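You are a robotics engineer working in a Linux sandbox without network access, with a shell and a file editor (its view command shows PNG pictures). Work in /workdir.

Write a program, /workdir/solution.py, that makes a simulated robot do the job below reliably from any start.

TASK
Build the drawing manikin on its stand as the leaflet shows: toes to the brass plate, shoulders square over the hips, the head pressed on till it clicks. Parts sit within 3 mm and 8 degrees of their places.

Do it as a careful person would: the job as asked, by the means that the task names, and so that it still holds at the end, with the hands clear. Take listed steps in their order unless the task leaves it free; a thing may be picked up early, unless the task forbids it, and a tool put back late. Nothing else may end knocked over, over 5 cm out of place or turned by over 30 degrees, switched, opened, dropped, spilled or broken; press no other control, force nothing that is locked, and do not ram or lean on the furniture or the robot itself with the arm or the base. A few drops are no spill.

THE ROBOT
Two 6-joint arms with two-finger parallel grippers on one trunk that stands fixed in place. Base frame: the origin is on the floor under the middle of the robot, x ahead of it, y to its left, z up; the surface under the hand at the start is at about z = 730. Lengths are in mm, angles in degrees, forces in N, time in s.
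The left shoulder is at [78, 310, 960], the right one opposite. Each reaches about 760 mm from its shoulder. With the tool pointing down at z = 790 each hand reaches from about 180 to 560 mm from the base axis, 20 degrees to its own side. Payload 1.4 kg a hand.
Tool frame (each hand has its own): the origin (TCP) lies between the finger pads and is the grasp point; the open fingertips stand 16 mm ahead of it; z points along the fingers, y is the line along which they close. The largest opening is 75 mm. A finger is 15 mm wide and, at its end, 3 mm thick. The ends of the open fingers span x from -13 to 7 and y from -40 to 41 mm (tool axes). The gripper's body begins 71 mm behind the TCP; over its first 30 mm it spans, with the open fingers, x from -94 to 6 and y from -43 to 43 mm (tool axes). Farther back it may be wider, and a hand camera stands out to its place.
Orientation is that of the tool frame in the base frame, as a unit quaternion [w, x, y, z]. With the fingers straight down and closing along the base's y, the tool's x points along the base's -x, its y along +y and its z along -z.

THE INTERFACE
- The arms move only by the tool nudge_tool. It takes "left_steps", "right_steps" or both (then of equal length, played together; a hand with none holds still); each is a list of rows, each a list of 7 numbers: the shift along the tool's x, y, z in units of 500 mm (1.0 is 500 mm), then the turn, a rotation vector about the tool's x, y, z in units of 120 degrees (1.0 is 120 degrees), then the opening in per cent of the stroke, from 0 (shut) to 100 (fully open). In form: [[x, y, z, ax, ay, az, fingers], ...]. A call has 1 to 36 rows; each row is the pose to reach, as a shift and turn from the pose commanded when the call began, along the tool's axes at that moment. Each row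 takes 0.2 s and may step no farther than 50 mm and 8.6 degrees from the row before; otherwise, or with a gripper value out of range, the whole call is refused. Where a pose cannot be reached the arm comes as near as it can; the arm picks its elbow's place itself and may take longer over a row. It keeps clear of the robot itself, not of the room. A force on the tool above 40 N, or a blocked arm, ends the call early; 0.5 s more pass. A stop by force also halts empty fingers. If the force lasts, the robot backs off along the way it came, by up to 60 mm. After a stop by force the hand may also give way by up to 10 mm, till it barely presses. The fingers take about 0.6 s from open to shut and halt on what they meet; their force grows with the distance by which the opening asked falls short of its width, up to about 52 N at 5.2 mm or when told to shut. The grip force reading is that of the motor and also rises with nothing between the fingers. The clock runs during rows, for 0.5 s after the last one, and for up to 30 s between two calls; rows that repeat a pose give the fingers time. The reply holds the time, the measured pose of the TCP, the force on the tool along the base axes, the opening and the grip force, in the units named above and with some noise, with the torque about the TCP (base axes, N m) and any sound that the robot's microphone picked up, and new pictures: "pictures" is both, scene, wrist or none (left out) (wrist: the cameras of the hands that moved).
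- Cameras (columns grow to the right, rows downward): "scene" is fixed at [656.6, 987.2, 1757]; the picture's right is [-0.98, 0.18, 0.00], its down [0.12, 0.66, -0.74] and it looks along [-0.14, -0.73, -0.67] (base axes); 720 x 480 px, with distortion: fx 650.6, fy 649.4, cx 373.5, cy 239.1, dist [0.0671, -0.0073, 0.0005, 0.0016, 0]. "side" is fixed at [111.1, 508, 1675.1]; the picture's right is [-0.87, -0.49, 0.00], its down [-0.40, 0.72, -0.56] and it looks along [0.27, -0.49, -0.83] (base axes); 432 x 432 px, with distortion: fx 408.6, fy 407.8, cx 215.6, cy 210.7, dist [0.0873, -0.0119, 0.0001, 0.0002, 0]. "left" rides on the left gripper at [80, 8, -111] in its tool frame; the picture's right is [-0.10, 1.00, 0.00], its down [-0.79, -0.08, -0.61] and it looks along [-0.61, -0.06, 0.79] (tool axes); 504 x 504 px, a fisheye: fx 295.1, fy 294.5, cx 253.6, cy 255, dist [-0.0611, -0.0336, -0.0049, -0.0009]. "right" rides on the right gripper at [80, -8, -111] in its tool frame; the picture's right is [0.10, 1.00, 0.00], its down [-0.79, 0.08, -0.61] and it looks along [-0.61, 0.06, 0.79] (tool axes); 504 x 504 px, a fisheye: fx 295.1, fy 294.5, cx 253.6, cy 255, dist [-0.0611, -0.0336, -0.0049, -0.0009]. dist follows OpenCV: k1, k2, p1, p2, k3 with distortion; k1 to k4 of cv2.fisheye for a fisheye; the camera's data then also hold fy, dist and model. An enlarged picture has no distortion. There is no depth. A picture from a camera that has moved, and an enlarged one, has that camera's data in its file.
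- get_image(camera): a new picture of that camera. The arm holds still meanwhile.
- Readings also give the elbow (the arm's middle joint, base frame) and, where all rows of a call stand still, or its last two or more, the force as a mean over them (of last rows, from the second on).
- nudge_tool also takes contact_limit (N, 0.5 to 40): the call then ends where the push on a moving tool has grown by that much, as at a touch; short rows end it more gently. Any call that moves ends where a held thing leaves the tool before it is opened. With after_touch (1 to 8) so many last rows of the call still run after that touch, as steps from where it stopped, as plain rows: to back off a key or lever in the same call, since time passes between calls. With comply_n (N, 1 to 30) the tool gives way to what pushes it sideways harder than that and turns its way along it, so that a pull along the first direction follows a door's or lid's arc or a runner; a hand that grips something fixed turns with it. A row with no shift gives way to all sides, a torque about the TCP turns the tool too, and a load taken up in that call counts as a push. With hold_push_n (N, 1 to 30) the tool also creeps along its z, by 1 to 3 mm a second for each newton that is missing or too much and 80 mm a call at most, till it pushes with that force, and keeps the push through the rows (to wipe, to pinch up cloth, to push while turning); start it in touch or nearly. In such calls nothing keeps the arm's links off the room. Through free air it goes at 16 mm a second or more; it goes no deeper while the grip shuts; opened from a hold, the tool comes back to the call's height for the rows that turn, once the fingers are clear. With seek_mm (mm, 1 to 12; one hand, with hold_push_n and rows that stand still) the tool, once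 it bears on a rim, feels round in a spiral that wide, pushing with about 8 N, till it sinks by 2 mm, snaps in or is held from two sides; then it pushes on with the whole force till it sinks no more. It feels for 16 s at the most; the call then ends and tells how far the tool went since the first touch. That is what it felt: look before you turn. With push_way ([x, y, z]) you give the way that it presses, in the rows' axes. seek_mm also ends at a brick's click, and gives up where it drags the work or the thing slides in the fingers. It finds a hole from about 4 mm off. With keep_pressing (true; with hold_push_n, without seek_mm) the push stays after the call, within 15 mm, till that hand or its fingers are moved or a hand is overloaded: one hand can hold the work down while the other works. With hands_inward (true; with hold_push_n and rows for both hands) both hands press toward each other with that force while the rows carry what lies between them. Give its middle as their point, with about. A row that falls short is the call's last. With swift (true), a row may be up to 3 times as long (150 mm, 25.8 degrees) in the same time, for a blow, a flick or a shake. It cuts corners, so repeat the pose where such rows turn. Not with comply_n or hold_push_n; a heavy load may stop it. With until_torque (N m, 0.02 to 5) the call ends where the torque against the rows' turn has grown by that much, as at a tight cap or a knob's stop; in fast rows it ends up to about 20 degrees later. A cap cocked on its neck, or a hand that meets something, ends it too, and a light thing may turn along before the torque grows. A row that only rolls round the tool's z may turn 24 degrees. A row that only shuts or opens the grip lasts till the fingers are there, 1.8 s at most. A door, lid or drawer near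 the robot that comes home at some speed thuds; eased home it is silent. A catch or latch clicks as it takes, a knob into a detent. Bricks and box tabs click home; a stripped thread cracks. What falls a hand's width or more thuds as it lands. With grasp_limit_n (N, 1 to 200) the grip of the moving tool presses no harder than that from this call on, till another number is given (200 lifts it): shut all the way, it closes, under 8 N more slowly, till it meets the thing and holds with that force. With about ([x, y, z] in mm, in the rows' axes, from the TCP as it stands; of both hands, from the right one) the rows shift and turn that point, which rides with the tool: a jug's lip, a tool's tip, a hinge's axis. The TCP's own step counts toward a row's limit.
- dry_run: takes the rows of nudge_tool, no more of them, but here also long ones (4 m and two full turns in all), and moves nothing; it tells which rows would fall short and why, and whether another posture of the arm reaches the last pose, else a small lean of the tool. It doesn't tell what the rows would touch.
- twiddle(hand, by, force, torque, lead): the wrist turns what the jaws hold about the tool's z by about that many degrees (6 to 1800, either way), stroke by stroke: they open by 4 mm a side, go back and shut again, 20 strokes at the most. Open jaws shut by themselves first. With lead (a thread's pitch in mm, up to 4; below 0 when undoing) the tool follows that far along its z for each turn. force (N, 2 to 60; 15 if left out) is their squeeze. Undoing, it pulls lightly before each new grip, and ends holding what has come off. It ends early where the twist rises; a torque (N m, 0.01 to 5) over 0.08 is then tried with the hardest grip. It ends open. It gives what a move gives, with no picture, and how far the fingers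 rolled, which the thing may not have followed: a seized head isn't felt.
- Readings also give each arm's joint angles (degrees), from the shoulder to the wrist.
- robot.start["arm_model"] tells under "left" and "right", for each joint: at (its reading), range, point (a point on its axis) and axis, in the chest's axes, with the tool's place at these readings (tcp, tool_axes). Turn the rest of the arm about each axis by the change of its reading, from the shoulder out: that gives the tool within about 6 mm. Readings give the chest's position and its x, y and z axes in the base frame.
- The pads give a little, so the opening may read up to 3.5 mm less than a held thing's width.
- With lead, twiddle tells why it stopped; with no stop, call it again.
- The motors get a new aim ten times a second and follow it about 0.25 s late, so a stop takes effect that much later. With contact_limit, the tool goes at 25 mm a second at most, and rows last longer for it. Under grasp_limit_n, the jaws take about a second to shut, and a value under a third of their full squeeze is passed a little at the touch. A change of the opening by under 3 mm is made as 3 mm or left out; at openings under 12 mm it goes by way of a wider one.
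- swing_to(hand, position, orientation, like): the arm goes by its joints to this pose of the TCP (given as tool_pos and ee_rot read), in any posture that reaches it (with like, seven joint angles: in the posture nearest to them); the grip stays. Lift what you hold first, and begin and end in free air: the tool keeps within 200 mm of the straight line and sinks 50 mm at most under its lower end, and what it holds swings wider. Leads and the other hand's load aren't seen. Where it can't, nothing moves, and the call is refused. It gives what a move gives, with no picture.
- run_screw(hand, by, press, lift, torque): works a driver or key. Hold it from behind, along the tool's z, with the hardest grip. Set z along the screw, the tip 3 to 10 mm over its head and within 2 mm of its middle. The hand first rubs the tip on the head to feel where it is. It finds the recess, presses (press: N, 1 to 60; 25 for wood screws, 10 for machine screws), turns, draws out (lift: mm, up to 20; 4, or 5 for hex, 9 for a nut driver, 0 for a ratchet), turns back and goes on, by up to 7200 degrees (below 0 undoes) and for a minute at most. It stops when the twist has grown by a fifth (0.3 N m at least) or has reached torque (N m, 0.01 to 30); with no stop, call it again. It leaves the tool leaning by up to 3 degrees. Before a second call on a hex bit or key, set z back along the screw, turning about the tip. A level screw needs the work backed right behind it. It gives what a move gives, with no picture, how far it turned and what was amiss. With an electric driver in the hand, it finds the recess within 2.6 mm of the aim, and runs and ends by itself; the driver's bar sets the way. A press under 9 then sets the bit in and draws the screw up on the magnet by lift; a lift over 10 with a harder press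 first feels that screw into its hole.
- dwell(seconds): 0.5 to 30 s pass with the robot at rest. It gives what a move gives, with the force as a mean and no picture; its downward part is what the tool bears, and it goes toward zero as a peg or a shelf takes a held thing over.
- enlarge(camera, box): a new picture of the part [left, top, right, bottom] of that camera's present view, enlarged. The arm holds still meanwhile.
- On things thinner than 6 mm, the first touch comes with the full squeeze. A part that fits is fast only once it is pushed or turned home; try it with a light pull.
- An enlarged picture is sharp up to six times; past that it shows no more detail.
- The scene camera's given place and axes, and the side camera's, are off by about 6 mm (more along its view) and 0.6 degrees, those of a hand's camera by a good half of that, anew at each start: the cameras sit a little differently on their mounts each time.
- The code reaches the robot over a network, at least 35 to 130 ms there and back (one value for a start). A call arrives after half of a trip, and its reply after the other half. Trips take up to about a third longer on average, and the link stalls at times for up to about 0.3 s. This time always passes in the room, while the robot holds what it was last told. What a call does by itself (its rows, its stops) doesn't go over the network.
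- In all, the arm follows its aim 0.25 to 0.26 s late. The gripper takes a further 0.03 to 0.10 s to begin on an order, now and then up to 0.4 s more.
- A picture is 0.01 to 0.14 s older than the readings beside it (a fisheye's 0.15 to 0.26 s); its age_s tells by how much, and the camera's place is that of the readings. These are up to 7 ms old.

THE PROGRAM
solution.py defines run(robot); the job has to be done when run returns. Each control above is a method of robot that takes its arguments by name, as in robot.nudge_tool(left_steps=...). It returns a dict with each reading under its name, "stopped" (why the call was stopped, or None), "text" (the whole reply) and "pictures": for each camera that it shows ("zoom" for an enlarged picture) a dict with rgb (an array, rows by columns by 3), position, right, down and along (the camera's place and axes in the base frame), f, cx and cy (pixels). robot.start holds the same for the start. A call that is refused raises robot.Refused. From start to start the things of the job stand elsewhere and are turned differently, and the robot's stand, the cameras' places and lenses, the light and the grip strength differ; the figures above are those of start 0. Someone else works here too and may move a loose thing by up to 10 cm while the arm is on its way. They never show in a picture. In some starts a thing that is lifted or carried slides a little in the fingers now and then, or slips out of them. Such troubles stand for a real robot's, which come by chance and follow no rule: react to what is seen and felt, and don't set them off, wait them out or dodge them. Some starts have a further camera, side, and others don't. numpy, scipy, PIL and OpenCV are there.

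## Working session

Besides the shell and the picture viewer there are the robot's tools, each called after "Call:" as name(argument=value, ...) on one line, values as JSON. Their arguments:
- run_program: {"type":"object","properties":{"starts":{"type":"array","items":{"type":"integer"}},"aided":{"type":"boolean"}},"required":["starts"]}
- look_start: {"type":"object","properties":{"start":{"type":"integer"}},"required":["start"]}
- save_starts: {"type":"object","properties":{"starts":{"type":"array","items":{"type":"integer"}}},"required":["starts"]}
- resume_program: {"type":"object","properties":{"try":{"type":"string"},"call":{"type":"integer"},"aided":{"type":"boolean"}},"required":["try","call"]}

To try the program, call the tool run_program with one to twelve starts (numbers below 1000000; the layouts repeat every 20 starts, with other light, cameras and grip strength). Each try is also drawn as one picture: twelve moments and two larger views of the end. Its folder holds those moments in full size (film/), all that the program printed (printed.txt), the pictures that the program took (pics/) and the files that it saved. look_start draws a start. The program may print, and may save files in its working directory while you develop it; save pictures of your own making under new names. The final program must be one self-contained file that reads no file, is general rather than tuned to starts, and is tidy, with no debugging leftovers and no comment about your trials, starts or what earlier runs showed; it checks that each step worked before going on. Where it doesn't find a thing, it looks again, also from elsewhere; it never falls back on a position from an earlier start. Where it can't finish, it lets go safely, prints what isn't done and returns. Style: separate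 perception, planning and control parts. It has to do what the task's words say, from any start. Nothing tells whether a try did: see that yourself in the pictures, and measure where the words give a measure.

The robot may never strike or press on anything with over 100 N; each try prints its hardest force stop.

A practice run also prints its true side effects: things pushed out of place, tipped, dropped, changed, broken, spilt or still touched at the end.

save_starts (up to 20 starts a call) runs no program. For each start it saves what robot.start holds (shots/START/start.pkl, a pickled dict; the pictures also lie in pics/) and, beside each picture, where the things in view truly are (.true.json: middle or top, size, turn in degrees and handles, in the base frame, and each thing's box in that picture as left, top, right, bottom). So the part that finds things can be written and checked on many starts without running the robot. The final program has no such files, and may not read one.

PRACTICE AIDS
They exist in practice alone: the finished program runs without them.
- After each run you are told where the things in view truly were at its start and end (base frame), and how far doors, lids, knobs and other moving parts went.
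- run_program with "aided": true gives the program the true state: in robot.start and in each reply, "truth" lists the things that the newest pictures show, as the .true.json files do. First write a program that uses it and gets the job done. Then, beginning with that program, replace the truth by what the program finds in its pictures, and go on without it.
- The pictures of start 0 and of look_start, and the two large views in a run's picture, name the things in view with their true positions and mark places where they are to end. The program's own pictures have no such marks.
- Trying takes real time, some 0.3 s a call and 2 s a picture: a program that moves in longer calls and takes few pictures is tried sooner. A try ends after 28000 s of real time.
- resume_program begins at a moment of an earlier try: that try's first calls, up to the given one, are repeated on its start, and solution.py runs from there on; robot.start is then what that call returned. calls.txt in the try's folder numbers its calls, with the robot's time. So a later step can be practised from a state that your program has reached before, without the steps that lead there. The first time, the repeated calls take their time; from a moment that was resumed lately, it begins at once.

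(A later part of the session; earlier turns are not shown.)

```bash
cd /workdir && cat src/h_job.py
```

```text
# ======================================================================================
# Control 2: looking, and the job step by step.
# ======================================================================================


def outline(*parts):
    return np.concatenate([apply(part.pose, part.shape.points) for part in parts])


class Eyes:
    """Takes pictures with the hands' cameras and brings the world up to date with them."""

    def __init__(self, world, arms, slots):
        self.world, self.belief, self.arms, self.slots = world, world.belief, arms, slots

    def missing(self):
        """The kinds of which the leaflet needs more than have been found."""
        known = [part.kind for part in self.world.parts]
        needed = [slot.kind for slot in self.slots]
        return {kind for kind in needed if known.count(kind) < needed.count(kind)}

    def glance(self, hand):
        """A whole picture from one hand, which tells where that hand truly is."""
        view = self.arms[hand].picture()
        held = [each.held for each in self.world.hands]
        for stand in self.world.loose(STAND):
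            if self.belief.doubt(stand, hand.camera)[:3].max() > 6:
                self.belief.fit([view], [stand])
        self.belief.fit([view], [part for part in self.world.parts if part not in held] + hand.fingers)
        return view

    def discover(self, hand):
        """Looks for the missing things from where the hand is."""
        view = self.glance(hand)
        for material, kinds in ((WALNUT, [STAND]), (WOOD, PARTS)):
            if not self.missing() & set(kinds):
                continue
            search = Search(self.world, view)
            tried = []
            for guesses in sorted((search.guesses(kinds, pixel) for pixel in search.seeds(material)),
                                  key=lambda guesses: -guesses[0][0]):
                best, kind, rest = guesses[0]
                points = apply(self.world.board.pose @ rest, kind.shape.points)
                if (any(score > max(best - 0.2, 0.33) and each in self.missing() for score, each, _ in guesses)
                        and all(norm(points.mean(0) - place) > 22 for place in tried)):
                    tried.append(points.mean(0))
                    self.identify(hand, kinds, points)

    def identify(self, hand, kinds, points):
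        """Tells from an enlarged picture what stands about these points, and takes it in if it is missing."""
        view = self.arms[hand].picture(points, margin=16)
        pixel = view.lens.project(apply(inv(hand.camera.pose), (points.min(0) + points.max(0)) / 2))
        found = recognise(self.world, view, kinds, pixel)
        if found and found[0] in self.missing():
            self.belief.fit([view], [self.world.add(*found, FOUND)])

    def survey(self, hands, least=0):
        """Goes from lookout to lookout, to so many at least, until nothing is missing."""
        for count, (place, yaw, pitch) in enumerate(LOOKOUTS):
            for hand in hands:
                if count < least or self.missing():
                    lookout = frame(np.multiply(place, (1, hand.outward, 1))) @ attitude(yaw * hand.outward, pitch)
                    try:
                        self.arms[hand].travel(hand.solve(lookout, hand.home)[0])
                    except Trouble:
                        continue
                    self.discover(hand)
        for hand in hands:
            self.arms[hand].travel(hand.home)

    def measure(self, part, hands, doubt, around=np.zeros((0, 3))):
        """Finds a part anew in enlarged pictures, allowing for that much of an unseen motion, or else for more."""
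        views = [self.arms[hand].picture(np.r_[outline(part), around]) for hand in hands]
        for hand in hands:
            self.belief.blur(hand.tool, TOOL_PLAY * 0.4)
        best, found = 0.4, None
        saved = self.belief.save()
        for scale in (1, 3, 8):
            self.belief.blur(part, part.unsure(doubt * scale))
            score = self.belief.fit(views, self.world.parts)[part]
            if score > best + 0.08:
                best, found = score, self.belief.save()
            self.belief.restore(saved)
            if best > 0.82:
                break
        if found is None:
            raise Trouble(f"the {part.kind.name} is not where it was")
        self.belief.restore(found)

    def measure_at(self, slot, part, doubt):
        """Finds a part together with the top of what it is to rest on; tells its shift and turn from its place."""
        for other in self.slots[1:]:
            if other.part and other.part is not part:
                self.belief.blur(other.part, other.part.unsure(JOSTLED))
        below = apply(slot.target(), [(x, y, -45) for x in (-25, 25) for y in (-25, 25)])
        self.measure(part, self.world.hands, doubt, below)
        return slot.error(part)


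class Builder:
    def __init__(self, robot):
        self.world = World(robot.start)
        self.belief = self.world.belief
        self.arms = {hand: Arm(robot, self.world, hand) for hand in self.world.hands}
        self.stand, self.slots = leaflet()
        self.eyes = Eyes(self.world, self.arms, [self.stand] + self.slots)
        self.ways_out = {}
        self.part = None
        for hand in self.world.hands:
            self.belief.fit([hand.view(robot.start["pictures"][hand.side])], hand.fingers)

    # ---- Taking a part ----

    def fetch(self, slot):
        """Picks up a part for the slot; tells which hand holds it."""
        if not self.world.loose(slot.kind):
            self.eyes.survey(self.world.hands)
        if not self.world.loose(slot.kind):
            raise Trouble(f"no {slot.kind.name} is to be seen")
        place = origin(slot.ideal())
        self.part = min(self.world.loose(slot.kind), key=lambda part: norm(origin(part.pose) - place))
        hand, stance = plan_transfer(self.world, self.part, slot)
        self.pick(hand, self.part, stance)
        return hand

    def pick(self, hand, part, stance):
        arm = self.arms[hand]

        def grasp(share=0.0):
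            return part.pose @ frame(stance.way * share) @ stance.grasp

        arm.grip(stance.opening)
        arm.travel(hand.solve(grasp(1), stance.joints)[0])
        self.eyes.glance(hand)
        self.eyes.measure(part, [hand], ON_BOARD * 2)
        self.ways_out[hand] = part.pose[:3, :3] @ stance.way
        arm.slide(grasp(0.25))
        arm.slide(grasp(0.04), 6)
        arm.steady()
        for _ in range(4):
            self.eyes.measure(part, [hand], ON_BOARD * 0.5)
            excess = norm(origin(inv(grasp()) @ hand.tool.pose) / [2, 1.3, 2.5])
            if excess > 3.5:
                arm.slide(grasp(), 6)
                arm.steady()
            elif excess > 1:
                arm.creep(np.zeros(3), origin(between(grasp(), hand.tool.pose, 0.5 / excess)), across=0.4)
            if norm(origin(inv(grasp()) @ hand.tool.pose) / [2, 1.3, 2.5]) <= 1 and excess <= 3.5:
                break
        else:
            raise Trouble(f"the fingers do not come to stand around the {part.kind.name}")
        self.take_hold(hand, part, stance.width)
        del self.ways_out[hand]
        arm.slide(moved(Z, LIFT) @ hand.tool.pose)
        self.eyes.measure(part, [hand], IN_HAND)

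    def take_hold(self, hand, part, width):
        arm = self.arms[hand]
        arm.grip(0, grasp_limit_n=20)
        if hand.width < EMPTY or abs(hand.width + 1 - width) > 5:
            raise Trouble(f"the fingers did not close on the {part.kind.name} as they should")
        arm.grip(0, grasp_limit_n=40)
        rest = inv(hand.tool.pose) @ part.pose
        rest = moved(Y, -apply(rest, origin(inv(rest)) * Z)[1]) @ rest
        self.belief.hang(part, hand.tool, rest, part.unsure(IN_HAND))
        hand.held = part

    # ---- Putting it on ----

    def bring(self, hand, slot):
        """Carries the held part to over its pin, where the other hand watches it from the side."""
        part, other = hand.held, self.world.other(hand)
        spin, stance = plan_placing(self.world, hand, slot)
        self.belief.hang(part, hand.tool, inv(hand.tool.pose) @ part.pose @ turned(Z, -spin), part.unsure(IN_HAND))
        hover = hand.solve(hand.tool_for(slot.ideal(), slot.pin + HOVER), stance.joints)[0]
        spot = origin(slot.ideal() @ moved(Z, slot.pin))
        sight = spot - origin(hand.tool_for(slot.ideal(), slot.pin) @ hand.camera.rest)
        self.arms[other].travel(plan_watch(self.world, other, spot, sight, (hover, hand.width, hand.carried()),
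                                           [part] + [below.part for below, _ in slot.seats]))
        self.eyes.glance(other)
        self.arms[hand].travel(hover)
        return stance

    def engage(self, hand, slot):
        """Lines the socket up with the pin and lowers it until the pin is in."""
        arm, part = self.arms[hand], hand.held
        doubt = IN_HAND
        for _ in range(16):
            arm.steady()
            error = self.eyes.measure_at(slot, part, doubt)
            doubt = IN_HAND * 0.4
            target = slot.target()
            gap, aside, axis = error[2] - slot.pin, norm(error[:2]), target[:3, 2]
            self.ways_out[hand] = axis * (HOVER - gap)
            if gap < -1.2 and aside < 1.6:
                return
            if gap < 0.8 and aside > 1.1:
                arm.slide(moved(axis, 6 - gap) @ hand.tool.pose, 6)
            elif norm(origin(target) - origin(slot.ideal())) > 14:
                raise Trouble("the manikin is pushed aside")
            elif gap > 10 or aside > 4 or (gap > 0.8 and (norm(error[3:5]) > 2.5 or abs(error[5]) > 2)):
                arm.slide(hand.tool_for(target, slot.pin + 6), 6)
            else:
                goal = origin(target @ moved(Z, slot.pin + (1.8 if aside > 0.55 and gap > 0 else -3)))
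                arm.creep(origin(inv(hand.tool.pose) @ part.pose), goal, axis)
        raise Trouble(f"the {slot.name} does not go onto its pin")

    def lower(self, hand, slot):
        """Slides the held part down its pin."""
        for height in (0.5, -1.5, -3.5):
            self.arms[hand].slide(hand.tool_for(slot.ideal(), height), 4)
            error = self.eyes.measure_at(slot, hand.held, IN_HAND * 0.5)
            if error[2] < 1.5 and abs(error[5]) < 3:
                return

    def press_home(self, hand, slot):
        """Presses the held part down, harder and harder, until it clicks."""
        arm, part = self.arms[hand], hand.held
        place = slot.ideal()
        for force in (4, 8, 11, 13, 15, 16, 16):
            tool = hand.tool_for(place, origin(inv(place) @ part.pose)[2])
            text = arm.press(tool, origin(inv(hand.tool.pose) @ part.pose), -force * place[:3, 2])["text"]
            if "snap" in text or "click" in text:
                break
        arm.press(hand.tool.pose, np.zeros(3), np.zeros(3))
        arm.steady()
        self.eyes.measure_at(slot, part, IN_HAND)

    def let_go(self, hand, slot, stance):
        """Opens the fingers, and tells how far the part then is from its place."""
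        part, carrier = hand.held, slot.carrier()
        height = max(slot.error(part)[2], 0)
        self.arms[hand].grip(stance.opening)
        hand.held = None
        self.ways_out[hand] = slot.ideal()[:3, :3] @ stance.way
        rest = inv(carrier.pose) @ slot.target() @ moved(Z, min(height, 14) / 2)
        self.belief.hang(part, carrier, rest, part.unsure(LET_GO))
        return self.eyes.measure_at(slot, part, LET_GO * 0.5)

    def mount(self, hand, slot):
        part = hand.held
        stance = self.bring(hand, slot)
        self.engage(hand, slot)
        for again in range(3):
            if again:
                self.take_hold(hand, part, stance.width)
                self.eyes.measure_at(slot, part, IN_HAND)
            (self.press_home if slot.kind is HEAD else self.lower)(hand, slot)
            if sits(self.let_go(hand, slot, stance), 0.55):
                break
        slot.part = part
        self.part = None

    # ---- The job ----

    def withdraw(self):
        """Brings the hands back to their resting places."""
        for hand in list(self.ways_out):
            self.arms[hand].slide(frame(self.ways_out.pop(hand)) @ hand.tool.pose)
        for hand in sorted(self.world.hands, key=lambda hand: -origin(hand.tool.pose)[0]):
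            if hand.held is None:
                self.arms[hand].travel(hand.home)

    def recover(self):
        """Keeps a part that is still in the fingers; one that is not will have to be found again."""
        for hand, arm in self.arms.items():
            if hand.held:
                arm.grip(0)
                if hand.width < EMPTY:
                    hand.held = None
            if hand.held is None and arm.fingers == 0:
                arm.grip(min(hand.width + 22, STROKE))
        if self.part and not any(hand.held for hand in self.world.hands):
            self.world.forget(self.part)
            self.part = None
        self.withdraw()

    def fill(self, slot):
        for attempt in range(5):
            try:
                if attempt:
                    self.recover()
                if slot.part is None:
                    holder = next((hand for hand in self.world.hands if hand.held), None)
                    self.mount(holder or self.fetch(slot), slot)
                self.withdraw()
                return
            except Trouble as trouble:
                print(f"{slot.name}: {trouble}")
        raise Trouble(f"the {slot.name} could not be put on")

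    def build(self):
        self.eyes.survey(self.world.hands, least=4)
        if STAND in self.eyes.missing():
            raise Trouble("the stand is not to be seen")
        self.stand.part = self.world.loose(STAND)[0]
        self.world.fence()
        for slot in self.slots:
            self.fill(slot)


def run(robot):
    builder = Builder(robot)
    try:
        builder.build()
    except Trouble as trouble:
        print(f"Stopped: {trouble}.")
```

```bash
cd /workdir && cat src/f_plan.py
```

```text
# ======================================================================================
# Planning: clearances, routes, grasps and viewpoints.
# ======================================================================================

FAR = 45.0
LINK_RADIUS = 42.0
LIFT, HOVER = 40.0, 22.0
PITCHES = (50, 57, 42, 64, 72, 33, 80)
LOOKOUTS = [((340, 170, 980), 0, 30), ((340, 130, 1000), 25, 25), ((370, 330, 960), -35, 32), ((340, 290, 1020), 0, 30),
            ((300, 60, 930), -15, 20), ((330, 260, 900), 10, 22)]  # for the left hand: place, yaw and pitch


class Trouble(Exception):
    """A step that cannot be done."""


class Slot:
    """A place in the manikin: the kind of part that goes there, and the seats (slot, index) it rests on."""

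    def __init__(self, name, kind, *seats, over=0.0):
        self.name, self.kind, self.seats, self.over = name, kind, seats, over
        self.pin = seats[0][0].kind.pin - over if seats else 0
        self.part = None

    def carrier(self):
        """The part that takes this one along when it moves."""
        below = self.seats[0][0]
        while len(self.seats) > 1 and below.seats:
            below = below.seats[0][0]
        return below.part

    def approach(self):
        """From the seat to where the part hovers over its pin."""
        return self.ideal()[:3, 2] * (self.pin + HOVER)

    def ideal(self):
        """Where the part's origin is in a manikin that stands quite straight."""
        if not self.seats:
            return self.part.pose
        frames = [slot.ideal() @ slot.kind.seats[index] @ moved(Z, self.over) for slot, index in self.seats]
        return between(frames[0], frames[-1], 0.5)

    def target(self):
        """Where the part's origin has to be, given where the parts under it are now."""
        frames = [slot.part.pose @ slot.kind.seats[index] @ moved(Z, self.over) for slot, index in self.seats]
        if len(frames) == 1:
            return frames[0]
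        base = self.carrier().pose
        first, second = (origin(inv(base) @ T @ moved(Z, self.pin)) for T in frames)
        across = first - second
        return base @ frame((first + second) / 2 - self.pin * Z, Z * np.arctan2(-across[0], across[1]) / RAD)

    def error(self, part):
        """The part's shift and turn from its place, less any turn that leaves it the same."""
        error = twist(inv(self.target()) @ part.pose)
        error[5] = wrap(error[5], part.kind.period) if part.kind.period else 0
        return error


def sits(error, share=1.0):
    """Whether a part that is so far from its place is within that share of the tolerance."""
    return norm(error[:3]) < 3 * share and norm(error[3:]) < 8 * share


def leaflet():
    """The stand, and the slots in the order in which the leaflet fills them."""
    def pair(name, kind, seats):
        return [Slot(f"{side} {name}", kind, seat) for side, seat in zip(("right", "left"), seats)]

    stand = Slot("stand", STAND)
    shins = pair("shin", SHIN, [(stand, 0), (stand, 1)])
    thighs = pair("thigh", THIGH, [(shin, 0) for shin in shins])
    hips = Slot("hips", HIPS, *[(thigh, 0) for thigh in thighs])
    waist = Slot("waist", WAIST, (hips, 0))
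    chest = Slot("chest", CHEST, (hips, 0), over=origin(WAIST.seats[0])[2])
    head = Slot("head", HEAD, (chest, 2))
    arms = pair("upper arm", UPPER_ARM, [(chest, 0), (chest, 1)])
    forearms = pair("forearm", FOREARM, [(arm, 0) for arm in arms])
    hands = pair("hand", HAND, [(forearm, 0) for forearm in forearms])
    return stand, [*shins, *thighs, hips, waist, chest, head, *arms, *forearms, *hands]


def attitude(yaw, pitch):
    """The tool pointing down, swung forward by pitch and then about the vertical by yaw."""
    return turned(Z, yaw) @ turned(Y, 180 - np.asarray(pitch))


def gripper_skin(width):
    return np.concatenate([PALM.skin] + [shape.skin + side * width / 2 * Y for side, shape in FINGERS.items()])


def link_points(hand, joints):
    """Points along the forearm and the wrist."""
    points = hand.linkage.chain(hand.true_joints(joints))[1]
    shares = np.linspace(0, 1, 6)[:, None]
    return np.concatenate([points[..., 2:3, :] * (1 - shares) + points[..., 3:4, :] * shares, points[..., 4:, :]], -2)


def strain(hand, joints):
    """Grows as joints near their ends, the elbow straightens or the wrist's axes line up."""
    margin = np.minimum(joints - hand.linkage.low, hand.linkage.high - joints)
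    return (ramp(margin, 14, 0) ** 2).sum(-1) * 8 + 8 * ramp(joints[..., 2], 65, 25) ** 2 \
        + 6 * ramp(np.abs(joints[..., 4] - 90), 55, 85) ** 2


class Room:
    """What one hand has to keep clear of."""

    def __init__(self, world, hand, without=(), other_at=None):
        self.hand, self.floor = hand, origin(world.board.pose)[2]
        things = [part for part in world.parts if part not in without and part is not hand.held]
        points = [apply(part.pose, part.shape.skin) for part in things]
        self.things = cKDTree(np.concatenate([np.zeros((1, 3)), world.pegs] + points))
        self.back, self.span = world.back, world.span
        other = world.other(hand)
        joints, width, carried = other_at or (other.joints, other.width, other.carried())
        self.links = cKDTree(link_points(other, joints))
        self.gripper = cKDTree(apply(other.tool_at(joints), np.r_[gripper_skin(width), carried]))

    def distance(self, points, radius=0.0):
        """How far the nearest of these points is from anything, up to FAR."""
        height = points[:, 2] - self.floor
        bound = FAR + radius
        return min(height.min(), bound, (self.back + 0.6 * height - points[:, 0]).min(),
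                   self.things.query(points, distance_upper_bound=bound)[0].min(),
                   self.gripper.query(points, distance_upper_bound=bound + 10)[0].min() - 10,
                   self.links.query(points[::3], distance_upper_bound=bound + LINK_RADIUS)[0].min() - LINK_RADIUS
                   ) - radius

    def straying(self, joints):
        """How far the hand reaches down beside the parts' area, where other things may stand."""
        points = apply(self.hand.tool_at(joints), PALM.skin)
        beside = np.maximum(self.span[0] - points[:, 1], points[:, 1] - self.span[1])
        return max(np.minimum(beside, self.floor + 170 - points[:, 2]).max(), 0)

    def clearance(self, joints, skin):
        """For each posture of the arm, how far it and these points on its tool are from anything."""
        return np.array([min(self.distance(apply(tool, skin)), self.distance(links, LINK_RADIUS))
                         for tool, links in zip(self.hand.tool_at(joints), link_points(self.hand, joints))])


def joint_line(hand, start, stop, spacing):
    """Postures between two, such that the hand goes about that far from one to the next."""
    a, b = hand.linkage.pose(np.array([start, stop]))
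    gap = difference(a, b)
    length = max(norm(gap[:3]), 3 * norm(gap[3:]), 3 * np.abs(stop - start).max())
    return np.linspace(start, stop, int(length / spacing) + 2)


def plan_route(world, hand, goal):
    """Postures that lead from the present one to the goal, well clear of everything."""
    room = Room(world, hand)
    skin = np.r_[gripper_skin(hand.width), hand.carried()]
    ends = np.array([hand.joints, goal])
    out = hand.outward
    offsets = np.array([(0, 0, 0), (0, 0, 40), (0, 0, 90), (0, 0, 150), (-50, 0, 30), (-110, 0, 60), (-150, 0, 130),
                        (-30, 70 * out, 40), (-90, 110 * out, 90)], float)
    needs = np.minimum(room.clearance(ends, skin) - 1.5, 24)
    stubs = []
    for end, need in zip(ends, needs):
        vias, miss = hand.solve(frame(offsets) @ hand.tool_at(end), end)
        stubs.append([])
        for via, length in zip(vias[miss < 25], norm(offsets[miss < 25])):
            clear = room.clearance(joint_line(hand, end, via, 18), skin)
            if clear.min() >= need:
                stubs[-1].append((via, length, clear[-1]))
    pairs = sorted(itertools.product(*stubs), key=lambda pair: pair[0][1] + pair[1][1])
    best, route = 8.0, None
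    for (first, _, first_clear), (second, _, second_clear) in pairs:
        if min(first_clear, second_clear) > best:
            clear = room.clearance(joint_line(hand, first, second, 22), skin).min()
            if clear > best:
                best, route = clear, [first, second, goal]
            if best >= 22:
                break
    if route is None:
        raise Trouble(f"the {hand.side} hand finds no clear way")
    return route


class Stance:
    """A way for a hand to stand around a part: where its tool is, and along which line it comes and goes."""

    def __init__(self, grasp, joints, way, width, opening, cost):
        self.grasp, self.joints, self.way = grasp, joints, way
        self.width, self.opening, self.cost = width, opening, cost


def stances(world, hand, part, pose, lift, grasps, width):
    """For each grasp (the tool in the part's frame), the stance around the part at this pose, or None.

    The hand has to reach as well when the part is lifted from there.
    """
    room = Room(world, hand, without=[part])
    joints, miss = hand.solve(pose @ grasps, hand.home)
    lifted, short = hand.solve(frame(lift) @ pose @ grasps, joints)
    strains = np.maximum(strain(hand, joints), strain(hand, lifted))
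    own = cKDTree(part.shape.skin)
    top = part.shape.points[:, 2].max()
    found = [None] * len(grasps)
    for i in np.flatnonzero((np.maximum(miss, short) < 0.5) & (strains < 6)):
        options = []
        for opening in np.unique(np.minimum([width + 12, width + 22], STROKE)):
            skin = gripper_skin(opening)
            around = min(room.clearance(joints[i:i + 1], skin)[0],
                         own.query(apply(grasps[i], skin), distance_upper_bound=FAR)[0].min() + 5)
            options.append((around, opening, skin))
        around, opening, skin = max(options, key=lambda option: option[0])
        if around < 3:
            continue
        options = []
        for way in (-(width + 30) * grasps[i, :3, 2], (top - grasps[i, 2, 3] + 25) * Z,
                    unit(Z - grasps[i, :3, 2]) * (width + 45)):
            backed = frame(np.outer([0.3, 0.65, 1], way)) @ grasps[i]
            path, off = hand.solve(pose @ backed, joints[i])
            if off.max() < 0.5:
                clear = np.minimum(room.clearance(path, skin), [
                    own.query(apply(T, skin), distance_upper_bound=FAR)[0].min() + 6 for T in backed])
                options.append((min(clear.min(), around, 16) + 0.1 * clear[-1], way))
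        if options:
            clear, way = max(options, key=lambda option: option[0])
            cost = (strains[i] + 14 * ramp(clear, 20, 4) ** 2 + room.straying(joints[i]) / 8
                    + ((joints[i, 4] - 90) / 60) ** 2 + (joints[i, 0] / 50) ** 2)
            found[i] = Stance(grasps[i], joints[i], way, width, opening, cost)
    return found


def plan_transfer(world, part, slot):
    """The hand and its stance around the part that suit best, both for taking it and for putting it on."""
    kind, best = part.kind, (np.inf,)
    for pitch, hand, (height, depth, width, sides) in itertools.product(PITCHES, world.hands, kind.grips):
        penalty = ((pitch - 52) / 20) ** 2 + depth / 12 + 2 * ramp(hand.outward * origin(part.pose)[1], 0, -100)
        if penalty >= best[0]:
            continue
        yaws = np.arange(-180, 180, 15) if sides is None else np.array(sides)
        grasps = moved(Z, height) @ attitude(yaws, pitch) @ frame((2, 0, -depth))
        there = stances(world, hand, part, slot.ideal(), slot.approach(), grasps, width)
        if not any(there):
            continue
        here = stances(world, hand, part, part.pose, LIFT * Z, grasps, width)
        for (i, pick), (j, place) in itertools.product(enumerate(here), enumerate(there)):
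            if pick and place and (i == j or not kind.period) and pick.cost + place.cost + penalty < best[0]:
                best = (pick.cost + place.cost + penalty, hand, pick)
    if len(best) == 1:
        raise Trouble(f"no hand can take the {kind.name} to its place")
    return best[1:]


def plan_placing(world, hand, slot):
    """How to turn the held part about its axis, which leaves it the same, and the hand's stance at the goal."""
    part = hand.held
    spins = np.arange(0, 360, part.kind.period or 15)
    grasps = turned(Z, spins) @ inv(part.pose) @ hand.tool.pose
    found = stances(world, hand, part, slot.ideal(), slot.approach(), grasps, hand.width + 1)
    if not any(found):
        raise Trouble(f"the {hand.side} hand cannot set the {part.kind.name} down as it holds it")
    return min((pair for pair in zip(spins, found) if pair[1]), key=lambda pair: pair[1].cost)


def plan_watch(world, hand, spot, across=None, other_at=None, ignore=()):
    """A posture from which the hand's camera sees a spot closely, square to the direction across if one is given."""
    yaw, pitch, distance, lift = (grid.ravel() for grid in np.meshgrid(
        np.arange(-90, 91, 15), (35, 50, 62, 75), (190, 235, 290), (10, 25)))
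    turn = attitude(yaw, pitch)
    sight = (turned(Z, yaw) @ turned(Y, lift))[:, :3, 0]
    eye = spot - distance[:, None] * sight
    tools = frame(eye) @ turn @ frame(-origin(hand.camera.rest))
    joints, miss = hand.solve(tools, hand.home)
    seen = (inv(tools @ hand.camera.rest) @ np.r_[spot, 1])[:, :3]
    below = np.arctan2(-seen[:, 1], seen[:, 2]) / RAD
    cost = strain(hand, joints) + distance / 100 + ((below - 12) / 15) ** 2 + lift / 30
    if across is not None:
        cost += 12 * (sight @ unit(across)) ** 2
    room = Room(world, hand, other_at=other_at)
    blinds = Room(world, hand, without=ignore, other_at=other_at)
    skin = gripper_skin(STROKE)
    best = (np.inf, None)
    for i in np.argsort(cost):
        if miss[i] < 1 and cost[i] < best[0]:
            clear = room.clearance(joints[i:i + 1], skin)[0]
            line = np.linspace(eye[i], spot - 22 * sight[i], 30)
            hidden = min(blinds.things.query(line)[0].min(), blinds.gripper.query(line[:-5])[0].min())
            total = cost[i] + 6 * ramp(clear, 40, 22) + 5 * ramp(hidden, 16, 3) + room.straying(joints[i]) / 8
            if clear > 22 and total < best[0]:
                best = (total, joints[i])
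    if best[1] is None:
        raise Trouble(f"the {hand.side} hand finds no place to look from")
    return best[1]
```

```bash
cd /workdir && cat src/d_belief.py src/e_world.py
```

```text
# ======================================================================================
# Perception 2: one Kalman filter over the parts' poses and the errors of arms and cameras.
# ======================================================================================


class Node:
    """A frame that hangs on a parent: at its rest pose, but for an error that the filter estimates."""

    size = 6

    def __init__(self, parent=None, rest=np.eye(4), shape=None):
        self.parent, self.rest, self.shape = parent, rest, shape
        self.span = slice(0, 0)

    def local(self, error):
        """The pose on the parent, and how it moves with the error."""
        if not len(error):
            return self.rest, np.zeros((6, 0))
        return self.rest @ frame(error[:3], error[3:]), np.eye(6)


class Wrist(Node):
    """The tool as the joints give it, each of them off by an offset and by its sag under load."""

    size = 12

    def __init__(self, linkage):
        super().__init__()
        self.linkage, self.joints = linkage, linkage.zero

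    def local(self, error):
        load = self.linkage.load(self.joints)
        joints = self.joints + error[:6] + error[6:] * load
        T = self.linkage.pose(joints)
        J = np.kron(np.eye(2), T[:3, :3].T) @ self.linkage.jacobian(joints)
        return T, np.c_[J, J * load]


class Belief:
    def __init__(self):
        self.nodes, self.state, self.spread = [], np.zeros(0), np.zeros((0, 0))

    def add(self, node, doubt=None):
        """Takes a node in; without a doubt (standard deviations of its error) it is rigid on its parent."""
        if doubt is not None:
            node.span = slice(len(self.state), len(self.state) + node.size)
            self.state = np.pad(self.state, (0, node.size))
            self.spread = np.pad(self.spread, (0, node.size))
            self.spread[node.span, node.span] = np.diag(np.square(doubt))
        self.nodes.append(node)
        self.refresh()
        return node

    def remove(self, node):
        self.nodes.remove(node)
        self.state = np.delete(self.state, node.span)
        self.spread = np.delete(np.delete(self.spread, node.span, 0), node.span, 1)
        for other in self.nodes:
            if other.span.start > node.span.start:
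                other.span = slice(other.span.start - node.size, other.span.stop - node.size)
        self.refresh()

    @property
    def bodies(self):
        return [node for node in self.nodes if node.shape is not None]

    def refresh(self):
        """Gives each node its pose in the base frame, and its slope: how that moves with the state."""
        done = set()

        def settle(node):
            if node in done:
                return
            done.add(node)
            local, own = node.local(self.state[node.span])
            node.pose, node.slope = local, np.zeros((6, len(self.state)))
            if node.parent is not None:
                settle(node.parent)
                node.pose, node.slope = node.parent.pose @ local, adjoint(inv(local)) @ node.parent.slope
            node.slope[:, node.span] += own

        for each in self.nodes:
            settle(each)

    def fade(self, node, doubt, keep=0.0):
        """Keeps only a share of what is known of a node's error, and tops its doubt up again."""
        keep = np.broadcast_to(keep, node.size)
        self.state[node.span] *= keep
        self.spread[node.span] *= keep[:, None]
        self.spread[:, node.span] *= keep
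        self.spread[node.span, node.span] += np.diag((1 - keep ** 2) * np.square(doubt))
        self.refresh()

    def blur(self, node, doubt):
        """Allows for a motion of the node that was not seen."""
        self.spread[node.span, node.span] += np.diag(np.square(doubt))

    def hang(self, node, parent, rest, doubt):
        node.parent, node.rest = parent, rest
        self.fade(node, doubt)

    def save(self):
        return self.state.copy(), self.spread.copy()

    def restore(self, saved):
        self.state, self.spread = saved[0].copy(), saved[1].copy()
        self.refresh()

    def relative(self, node, other):
        """How a node moves with the state as seen from another, in its own axes."""
        return node.slope - adjoint(inv(node.pose) @ other.pose) @ other.slope

    def doubt(self, node, other):
        slope = self.relative(node, other)
        return np.sqrt(np.abs(np.diag(slope @ self.spread @ slope.T)))

    def fit(self, views, wanted, rounds=5):
        """Lays the wanted bodies' outlines on the pictures' edges; tells how well each of them matches."""
        start, prior = self.state.copy(), self.spread
        for turn in range(rounds):
            found = [contour for view in views for contour in contours(view, self.bodies, wanted)]
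            for contour in found:
                rows = contour.motion()[1] @ self.relative(contour.body, contour.view.camera)
                play = 3 * np.sqrt(np.quantile(((rows @ prior) * rows).sum(1), 0.8))
                shift = contour.best_shift(min(play, 70)) if turn == 0 and play > 7 else (0, 0)
                contour.seek(int(max(3, min(play + 2, 14) * 0.72 ** turn)), shift)
                contour.offset = ((contour.edge - contour.uv - shift) * contour.normal).sum(1)
            for _ in range(3):
                H, g = np.zeros_like(prior), np.zeros_like(start)
                for contour in found:
                    slope = self.relative(contour.body, contour.view.camera)
                    information, pull = evidence(contour)
                    H += slope.T @ information @ slope
                    g += slope.T @ pull
                spread = np.linalg.solve(np.eye(len(start)) + prior @ H, prior)
                self.state = start + spread @ (g + H @ (self.state - start))
                self.refresh()
                for contour in found:
                    contour.offset = ((contour.edge - contour.motion()[0]) * contour.normal).sum(1)
        self.spread = (spread + spread.T) / 2
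        return {body: match([contour for contour in found if contour.body is body]) for body in wanted}


def evidence(contour):
    """What a contour's edges tell about a small motion of its body, as information and pull.

    Stray edges count little, and so do errors that the whole outline shares: a shift or a swelling.
    """
    uv, rows = contour.motion()
    offset = ((contour.edge - uv) * contour.normal).sum(1)
    pixels_per_mm = np.median(norm(rows[:, :3]))
    noise = max(np.hypot(0.35, 0.1 * pixels_per_mm), (contour.reach - 2) / 4)
    weight = contour.clear / (1 + (contour.offset / (1.5 * noise)) ** 2) / noise ** 2 * min(1, 2 / pixels_per_mm)
    rows = np.c_[rows, contour.normal, contour.material != STEEL, contour.material == STEEL]
    H, g = rows.T @ (rows * weight[:, None]), rows.T @ (weight * offset)
    shared = np.hypot([0.1, 0.1, 0.2, 0.5], np.array([0.04, 0.04, 0.05, 0.1]) * pixels_per_mm)
    lean = H[:6, 6:] @ inv(H[6:, 6:] + np.diag(shared ** -2.0))
    return H[:6, :6] - lean @ H[6:, :6], g[:6] - lean @ g[6:]


def match(found):
    """The share of a body's outline that lies on clear edges; little if little of it is in view."""
    hits = [np.zeros(0)]
    for contour in found:
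        near = np.abs(contour.offset) < max(1.5, 0.5 * np.median(norm(contour.motion()[1][:, :3])))
        hits.append((ramp(contour.clear, 0, 0.45) * near)[(contour.material != STEEL) & ~contour.merged])
    hits = np.concatenate(hits)
    return hits.sum() / max(len(hits), 20)


ON_BOARD = np.array([1, 1, 0.1, 0.1, 0.1, 2])
FOUND = np.array([30, 30, 0.1, 0.1, 0.1, 12])
LET_GO = np.array([0.4, 0.4, 3, 1.5, 1.5, 4])
JOSTLED = np.array([0.08, 0.08, 0.05, 0.25, 0.25, 0.6])
IN_HAND = np.array([1.5, 1.5, 1.5, 2.5, 2.5, 2.5])
TOOL_PLAY = np.array([0.7, 0.7, 0.7, 0.25, 0.25, 0.25])


class Part(Node):
    def __init__(self, kind, parent, rest):
        super().__init__(parent, rest, kind.shape)
        self.kind = kind

    def unsure(self, doubt):
        """The doubt without the turn that a round part does not show."""
        return doubt * [1, 1, 1, 1, 1, self.kind.period > 0]


class Hand:
    """Where one arm's tool, fingers and camera truly are.

    The readings are the motors'. Pulled by their command, they run ahead of the links: by the gears' flex,
    and in the first joint, which no weight bears on, by its backlash.
    """

    FLEX = np.array([0.055, 0.055, 0.025, 0.03, 0.08, 0.08])
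    BACKLASH = 0.15
    TAUT = 0.12

    def __init__(self, belief, start, side):
        self.belief, self.side = belief, side
        self.linkage = Linkage(start, side)
        picture = start["pictures"][side]
        self.lens = Lens(picture)
        self.grey = chroma(picture["rgb"][440:500, 200:300].reshape(-1, 3).mean(0))
        self.wrist = belief.add(Wrist(self.linkage), [1, 1, 1, 1.5, 1.5, 1.5, 0, 0.08, 0.2, 0.5, 0.5, 0])
        self.tool = belief.add(Node(self.wrist, shape=PALM), TOOL_PLAY)
        self.fingers = [belief.add(Node(self.tool, shape=shape)) for shape in FINGERS.values()]
        self.wrist.joints = self.command = self.read(start)
        mount = inv(self.linkage.pose(self.joints)) @ camera_frame(picture)
        self.camera = belief.add(Node(self.tool, mount), [3, 3, 3, 0.35, 0.35, 0.35])
        self.held = None
        self.outward = 1 if side == "left" else -1
        self.home = self.linkage.solve(frame((340, 290 * self.outward, 1020)) @ turned(Y, 150), self.joints)[0]
        self.take(start)

    @property
    def joints(self):
        return self.wrist.joints

    def read(self, reply):
        """The joint angles, refined by the tool's pose, which is read more finely."""
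        coarse = np.array(reply[self.side + "_joint angles"])[Linkage.MOVING]
        T = frame(reply[self.side + "_tool_pos"])
        T[:3, :3] = Rotation.from_quat(np.roll(reply[self.side + "_ee_rot"], -1)).as_matrix()
        weight = 1 / np.array([0.04] * 3 + [0.04] * 3)
        J = self.linkage.jacobian(coarse) * weight[:, None]
        error = difference(self.linkage.pose(coarse), T) * weight
        return coarse + np.linalg.solve(J.T @ J + np.eye(6) / 0.03 ** 2, J.T @ error)

    def take(self, reply):
        """Follows the readings of a reply."""
        motors = self.read(reply)
        self.pull = self.command - motors
        joints = motors - self.FLEX * self.pull
        if abs(self.pull[0]) > self.TAUT:
            joints[0] -= self.BACKLASH * np.sign(self.pull[0])
        else:
            joints[0] = np.clip(self.joints[0], joints[0] - self.BACKLASH, joints[0] + self.BACKLASH)
        travel = np.abs(joints - self.joints).max()
        self.wrist.joints = joints
        self.width = reply[self.side + "_gripper_width"]
        for finger, side in zip(self.fingers, FINGERS):
            finger.rest = moved(Y, side * self.width / 2)
        self.belief.fade(self.tool, TOOL_PLAY, np.exp(-max(travel - 0.3, 0) / 30))

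    def command_for(self, joints, pull):
        """The command that pulls so hard at links that stand at these angles."""
        command = joints + pull * (1 + self.FLEX)
        command[..., 0] += self.BACKLASH * np.clip(pull[0] / self.TAUT, -1, 1)
        return command

    def true_joints(self, joints):
        error = self.belief.state[self.wrist.span]
        return joints + error[:6] + error[6:] * self.linkage.load(joints)

    def tool_at(self, joints):
        return self.linkage.pose(self.true_joints(joints)) @ inv(self.wrist.pose) @ self.tool.pose

    def tool_for(self, seat, height):
        """Where the tool is when the held part is that high over a seat."""
        return seat @ moved(Z, height) @ inv(self.held.pose) @ self.tool.pose

    def carried(self):
        """Points on what the hand holds, in the tool's frame."""
        if self.held is None:
            return np.zeros((0, 3))
        return apply(inv(self.tool.pose) @ self.held.pose, self.held.shape.skin)

    def solve(self, goal, seed):
        """The joint readings at which the tool truly is at the goal, and by how much they miss it."""
        joints, miss = self.linkage.solve(goal @ inv(self.tool.pose) @ self.wrist.pose, self.true_joints(seed))
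        return 2 * joints - self.true_joints(joints), miss

    def view(self, picture):
        return View(picture, self.camera, self.grey)

    def frame_around(self, points, margin):
        """The square of the camera's picture that holds these points."""
        uv = self.lens.project(apply(inv(self.camera.pose), points))
        low, high = np.clip(uv.min(0), 40, self.lens.size - 40), np.clip(uv.max(0), 40, self.lens.size - 40)
        half = np.clip((high - low).max() / 2 + margin, 42, 190)
        middle = np.clip((low + high) / 2, half, self.lens.size - half)
        return [int(value) for value in np.r_[middle - half, middle + half]]


# ======================================================================================
# Perception 3: the things on the board, and the search for those not yet known.
# ======================================================================================


class World:
    """All that the program knows of the robot and of the parts."""

    def __init__(self, start):
        self.belief = Belief()
        self.hands = [Hand(self.belief, start, side) for side in ("left", "right")]
        self.board = self.belief.add(Node(None, moved(Z, 738)), [0, 0, 8, 0, 0, 0])
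        self.parts, self.pegs = [], np.zeros((0, 3))
        self.back, self.span = np.inf, (-np.inf, np.inf)

    def other(self, hand):
        return self.hands[hand is self.hands[0]]

    def loose(self, kind):
        return [part for part in self.parts if part.kind is kind and part.parent is self.board]

    def add(self, kind, rest, doubt):
        part = Part(kind, self.board, rest)
        self.parts.append(self.belief.add(part, part.unsure(doubt)))
        return part

    def forget(self, part):
        self.parts.remove(part)
        self.belief.remove(part)

    def fence(self):
        """Marks out the parts' area; behind it stands the leaflet, and beside it may stand other things."""
        places = np.array([origin(part.pose) for part in self.parts])
        self.pegs = np.array([origin(part.pose @ moved(Z, 10)) for part in self.parts if part.kind is not WAIST])
        self.back, self.span = places[:, 0].max() + 70, (places[:, 1].min() - 55, places[:, 1].max() + 55)


class Search:
    """Lays silhouettes over those pixels of a view that no known body accounts for."""

    def __init__(self, world, view):
        self.view, self.camera = view, inv(world.board.pose) @ view.camera.pose
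        free = cv2.dilate(np.uint8(paint(view, world.belief.bodies)[0] >= 0), np.ones((3, 3), np.uint8)) == 0
        cross = cv2.getStructuringElement(cv2.MORPH_CROSS, (3, 3))
        self.signs = {material: np.float32((view.looks[material] + cv2.dilate(view.looks[material], cross) - 1) * free)
                      for material in (WOOD, WALNUT, BRASS)}

    def seeds(self, material):
        """Pixels spread along the middles of the patches of a material."""
        depth = cv2.distanceTransform(np.uint8(self.signs[material] > 0), cv2.DIST_L2, 3)
        seeds = []
        while depth.max() > 3.5:
            pixel = cv2.minMaxLoc(depth)[3]
            cv2.circle(depth, pixel, int(max(14, 1.5 * depth.max())), 0, -1)
            if self.view.lens.sees(np.array(pixel), 50) and self.within_reach(self.beneath(pixel, 25)):
                seeds.append(np.array(pixel, float))
        return seeds

    def within_reach(self, point):
        return norm(point - origin(self.camera)) < 480 and point[0] > 200 and norm(point[:2]) < 720

    def beneath(self, pixel, height):
        """The point that a pixel shows, if that is so high over the board."""
        eye, ray = origin(self.camera), self.camera[:3, :3] @ self.view.lens.ray(np.array(pixel, float))
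        return eye + ray * (height - eye[2]) / min(ray[2], -0.05)

    def settle(self, shape, rest, pixel, reach):
        """Sets a shape down under a pixel and shifts it to where it fits best: score, pose and pixel."""
        middle = apply(rest, shape.middle)
        rest = frame(self.beneath(pixel, middle[2]) - middle) @ rest
        points = apply(inv(self.camera) @ rest, shape.points)
        uv = self.view.lens.project(points)
        scale = 1.25 * norm(points.mean(0)) / self.view.lens.focal[0]
        uv = uv * scale
        corner = uv.min(0) - 6
        size = np.minimum(uv.max(0) - corner + 6, 300).astype(int)
        crop = np.c_[np.eye(2) * scale, reach - corner]
        scores, weights = [], []
        for material in {cell[2] for cell in shape.cells} - {STEEL}:
            mask = np.zeros(size[::-1], np.uint8)
            for start, stop, _ in (cell for cell in shape.cells if cell[2] == material):
                cv2.fillConvexPoly(mask, hull(uv[start:stop] - corner), 1, shift=3)
            disc = cv2.getStructuringElement(cv2.MORPH_ELLIPSE, (7, 7))
            zones = (mask, 0.25), (mask - cv2.erode(mask, disc), 0.25), (cv2.dilate(mask, disc) - mask, -0.5)
            template = sum(zone * (weight / max(zone.sum(), 1)) for zone, weight in zones)
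            window = cv2.warpAffine(self.signs[material], crop, tuple(size + 2 * reach))
            scores.append(cv2.matchTemplate(window, np.float32(template), cv2.TM_CCORR))
            weights.append(np.sqrt(mask.sum() + 1))
        _, score, _, at = cv2.minMaxLoc(np.average(scores, 0, weights))
        pixel = pixel + (np.array(at) - reach) / scale
        return score, frame(self.beneath(pixel, middle[2]) - apply(rest, shape.middle)) @ rest, pixel

    def guesses(self, kinds, pixel):
        """Ways to explain the patch at a pixel, two at most for a kind: score, kind and pose, the likeliest first."""
        found = []
        for kind in kinds:
            reach = int(max(26, kind.shape.points[:, 1].max()))
            rough = [self.settle(kind.shape, rest, pixel, reach) for rest in standing(kind)]
            rough.sort(key=lambda fit: -fit[0])
            unlike = [fit for fit in rough if norm(difference(fit[1], rough[0][1])[3:]) > 75]
            for _, rest, at in rough[:1] + unlike[:1]:
                score, rest, _ = self.settle(kind.shape, rest, at, 3)
                found.append((score, kind, rest))
        return sorted(found, key=lambda guess: -guess[0])


def recognise(world, view, kinds, pixel):
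    """The kind and the pose of what an enlarged picture shows at a pixel, if one guess clearly fits best."""
    guesses = Search(world, view).guesses(kinds, pixel)
    saved, trials = world.belief.save(), []
    for score, kind, rest in guesses[:4]:
        if score > max(guesses[0][0] - 0.15, 0.45):
            part = world.add(kind, rest, FOUND)
            matched = world.belief.fit([view], [part])[part]
            trials.append((matched + score, kind, rest, apply(inv(view.camera.pose) @ part.pose, kind.shape.skin)))
            world.forget(part)
            world.belief.restore(saved)
    if not trials:
        return None
    best, kind, rest, skin = max(trials, key=lambda trial: trial[0])
    rivals = [merit for merit, other, _, points in trials
              if other is not kind or cKDTree(skin).query(points)[0].max() > 6]
    return (kind, rest) if best > max(rivals + [1.25]) + 0.1 else None


def standing(kind):
    return turned(Z, np.arange(0, kind.period or 1, 20))
```

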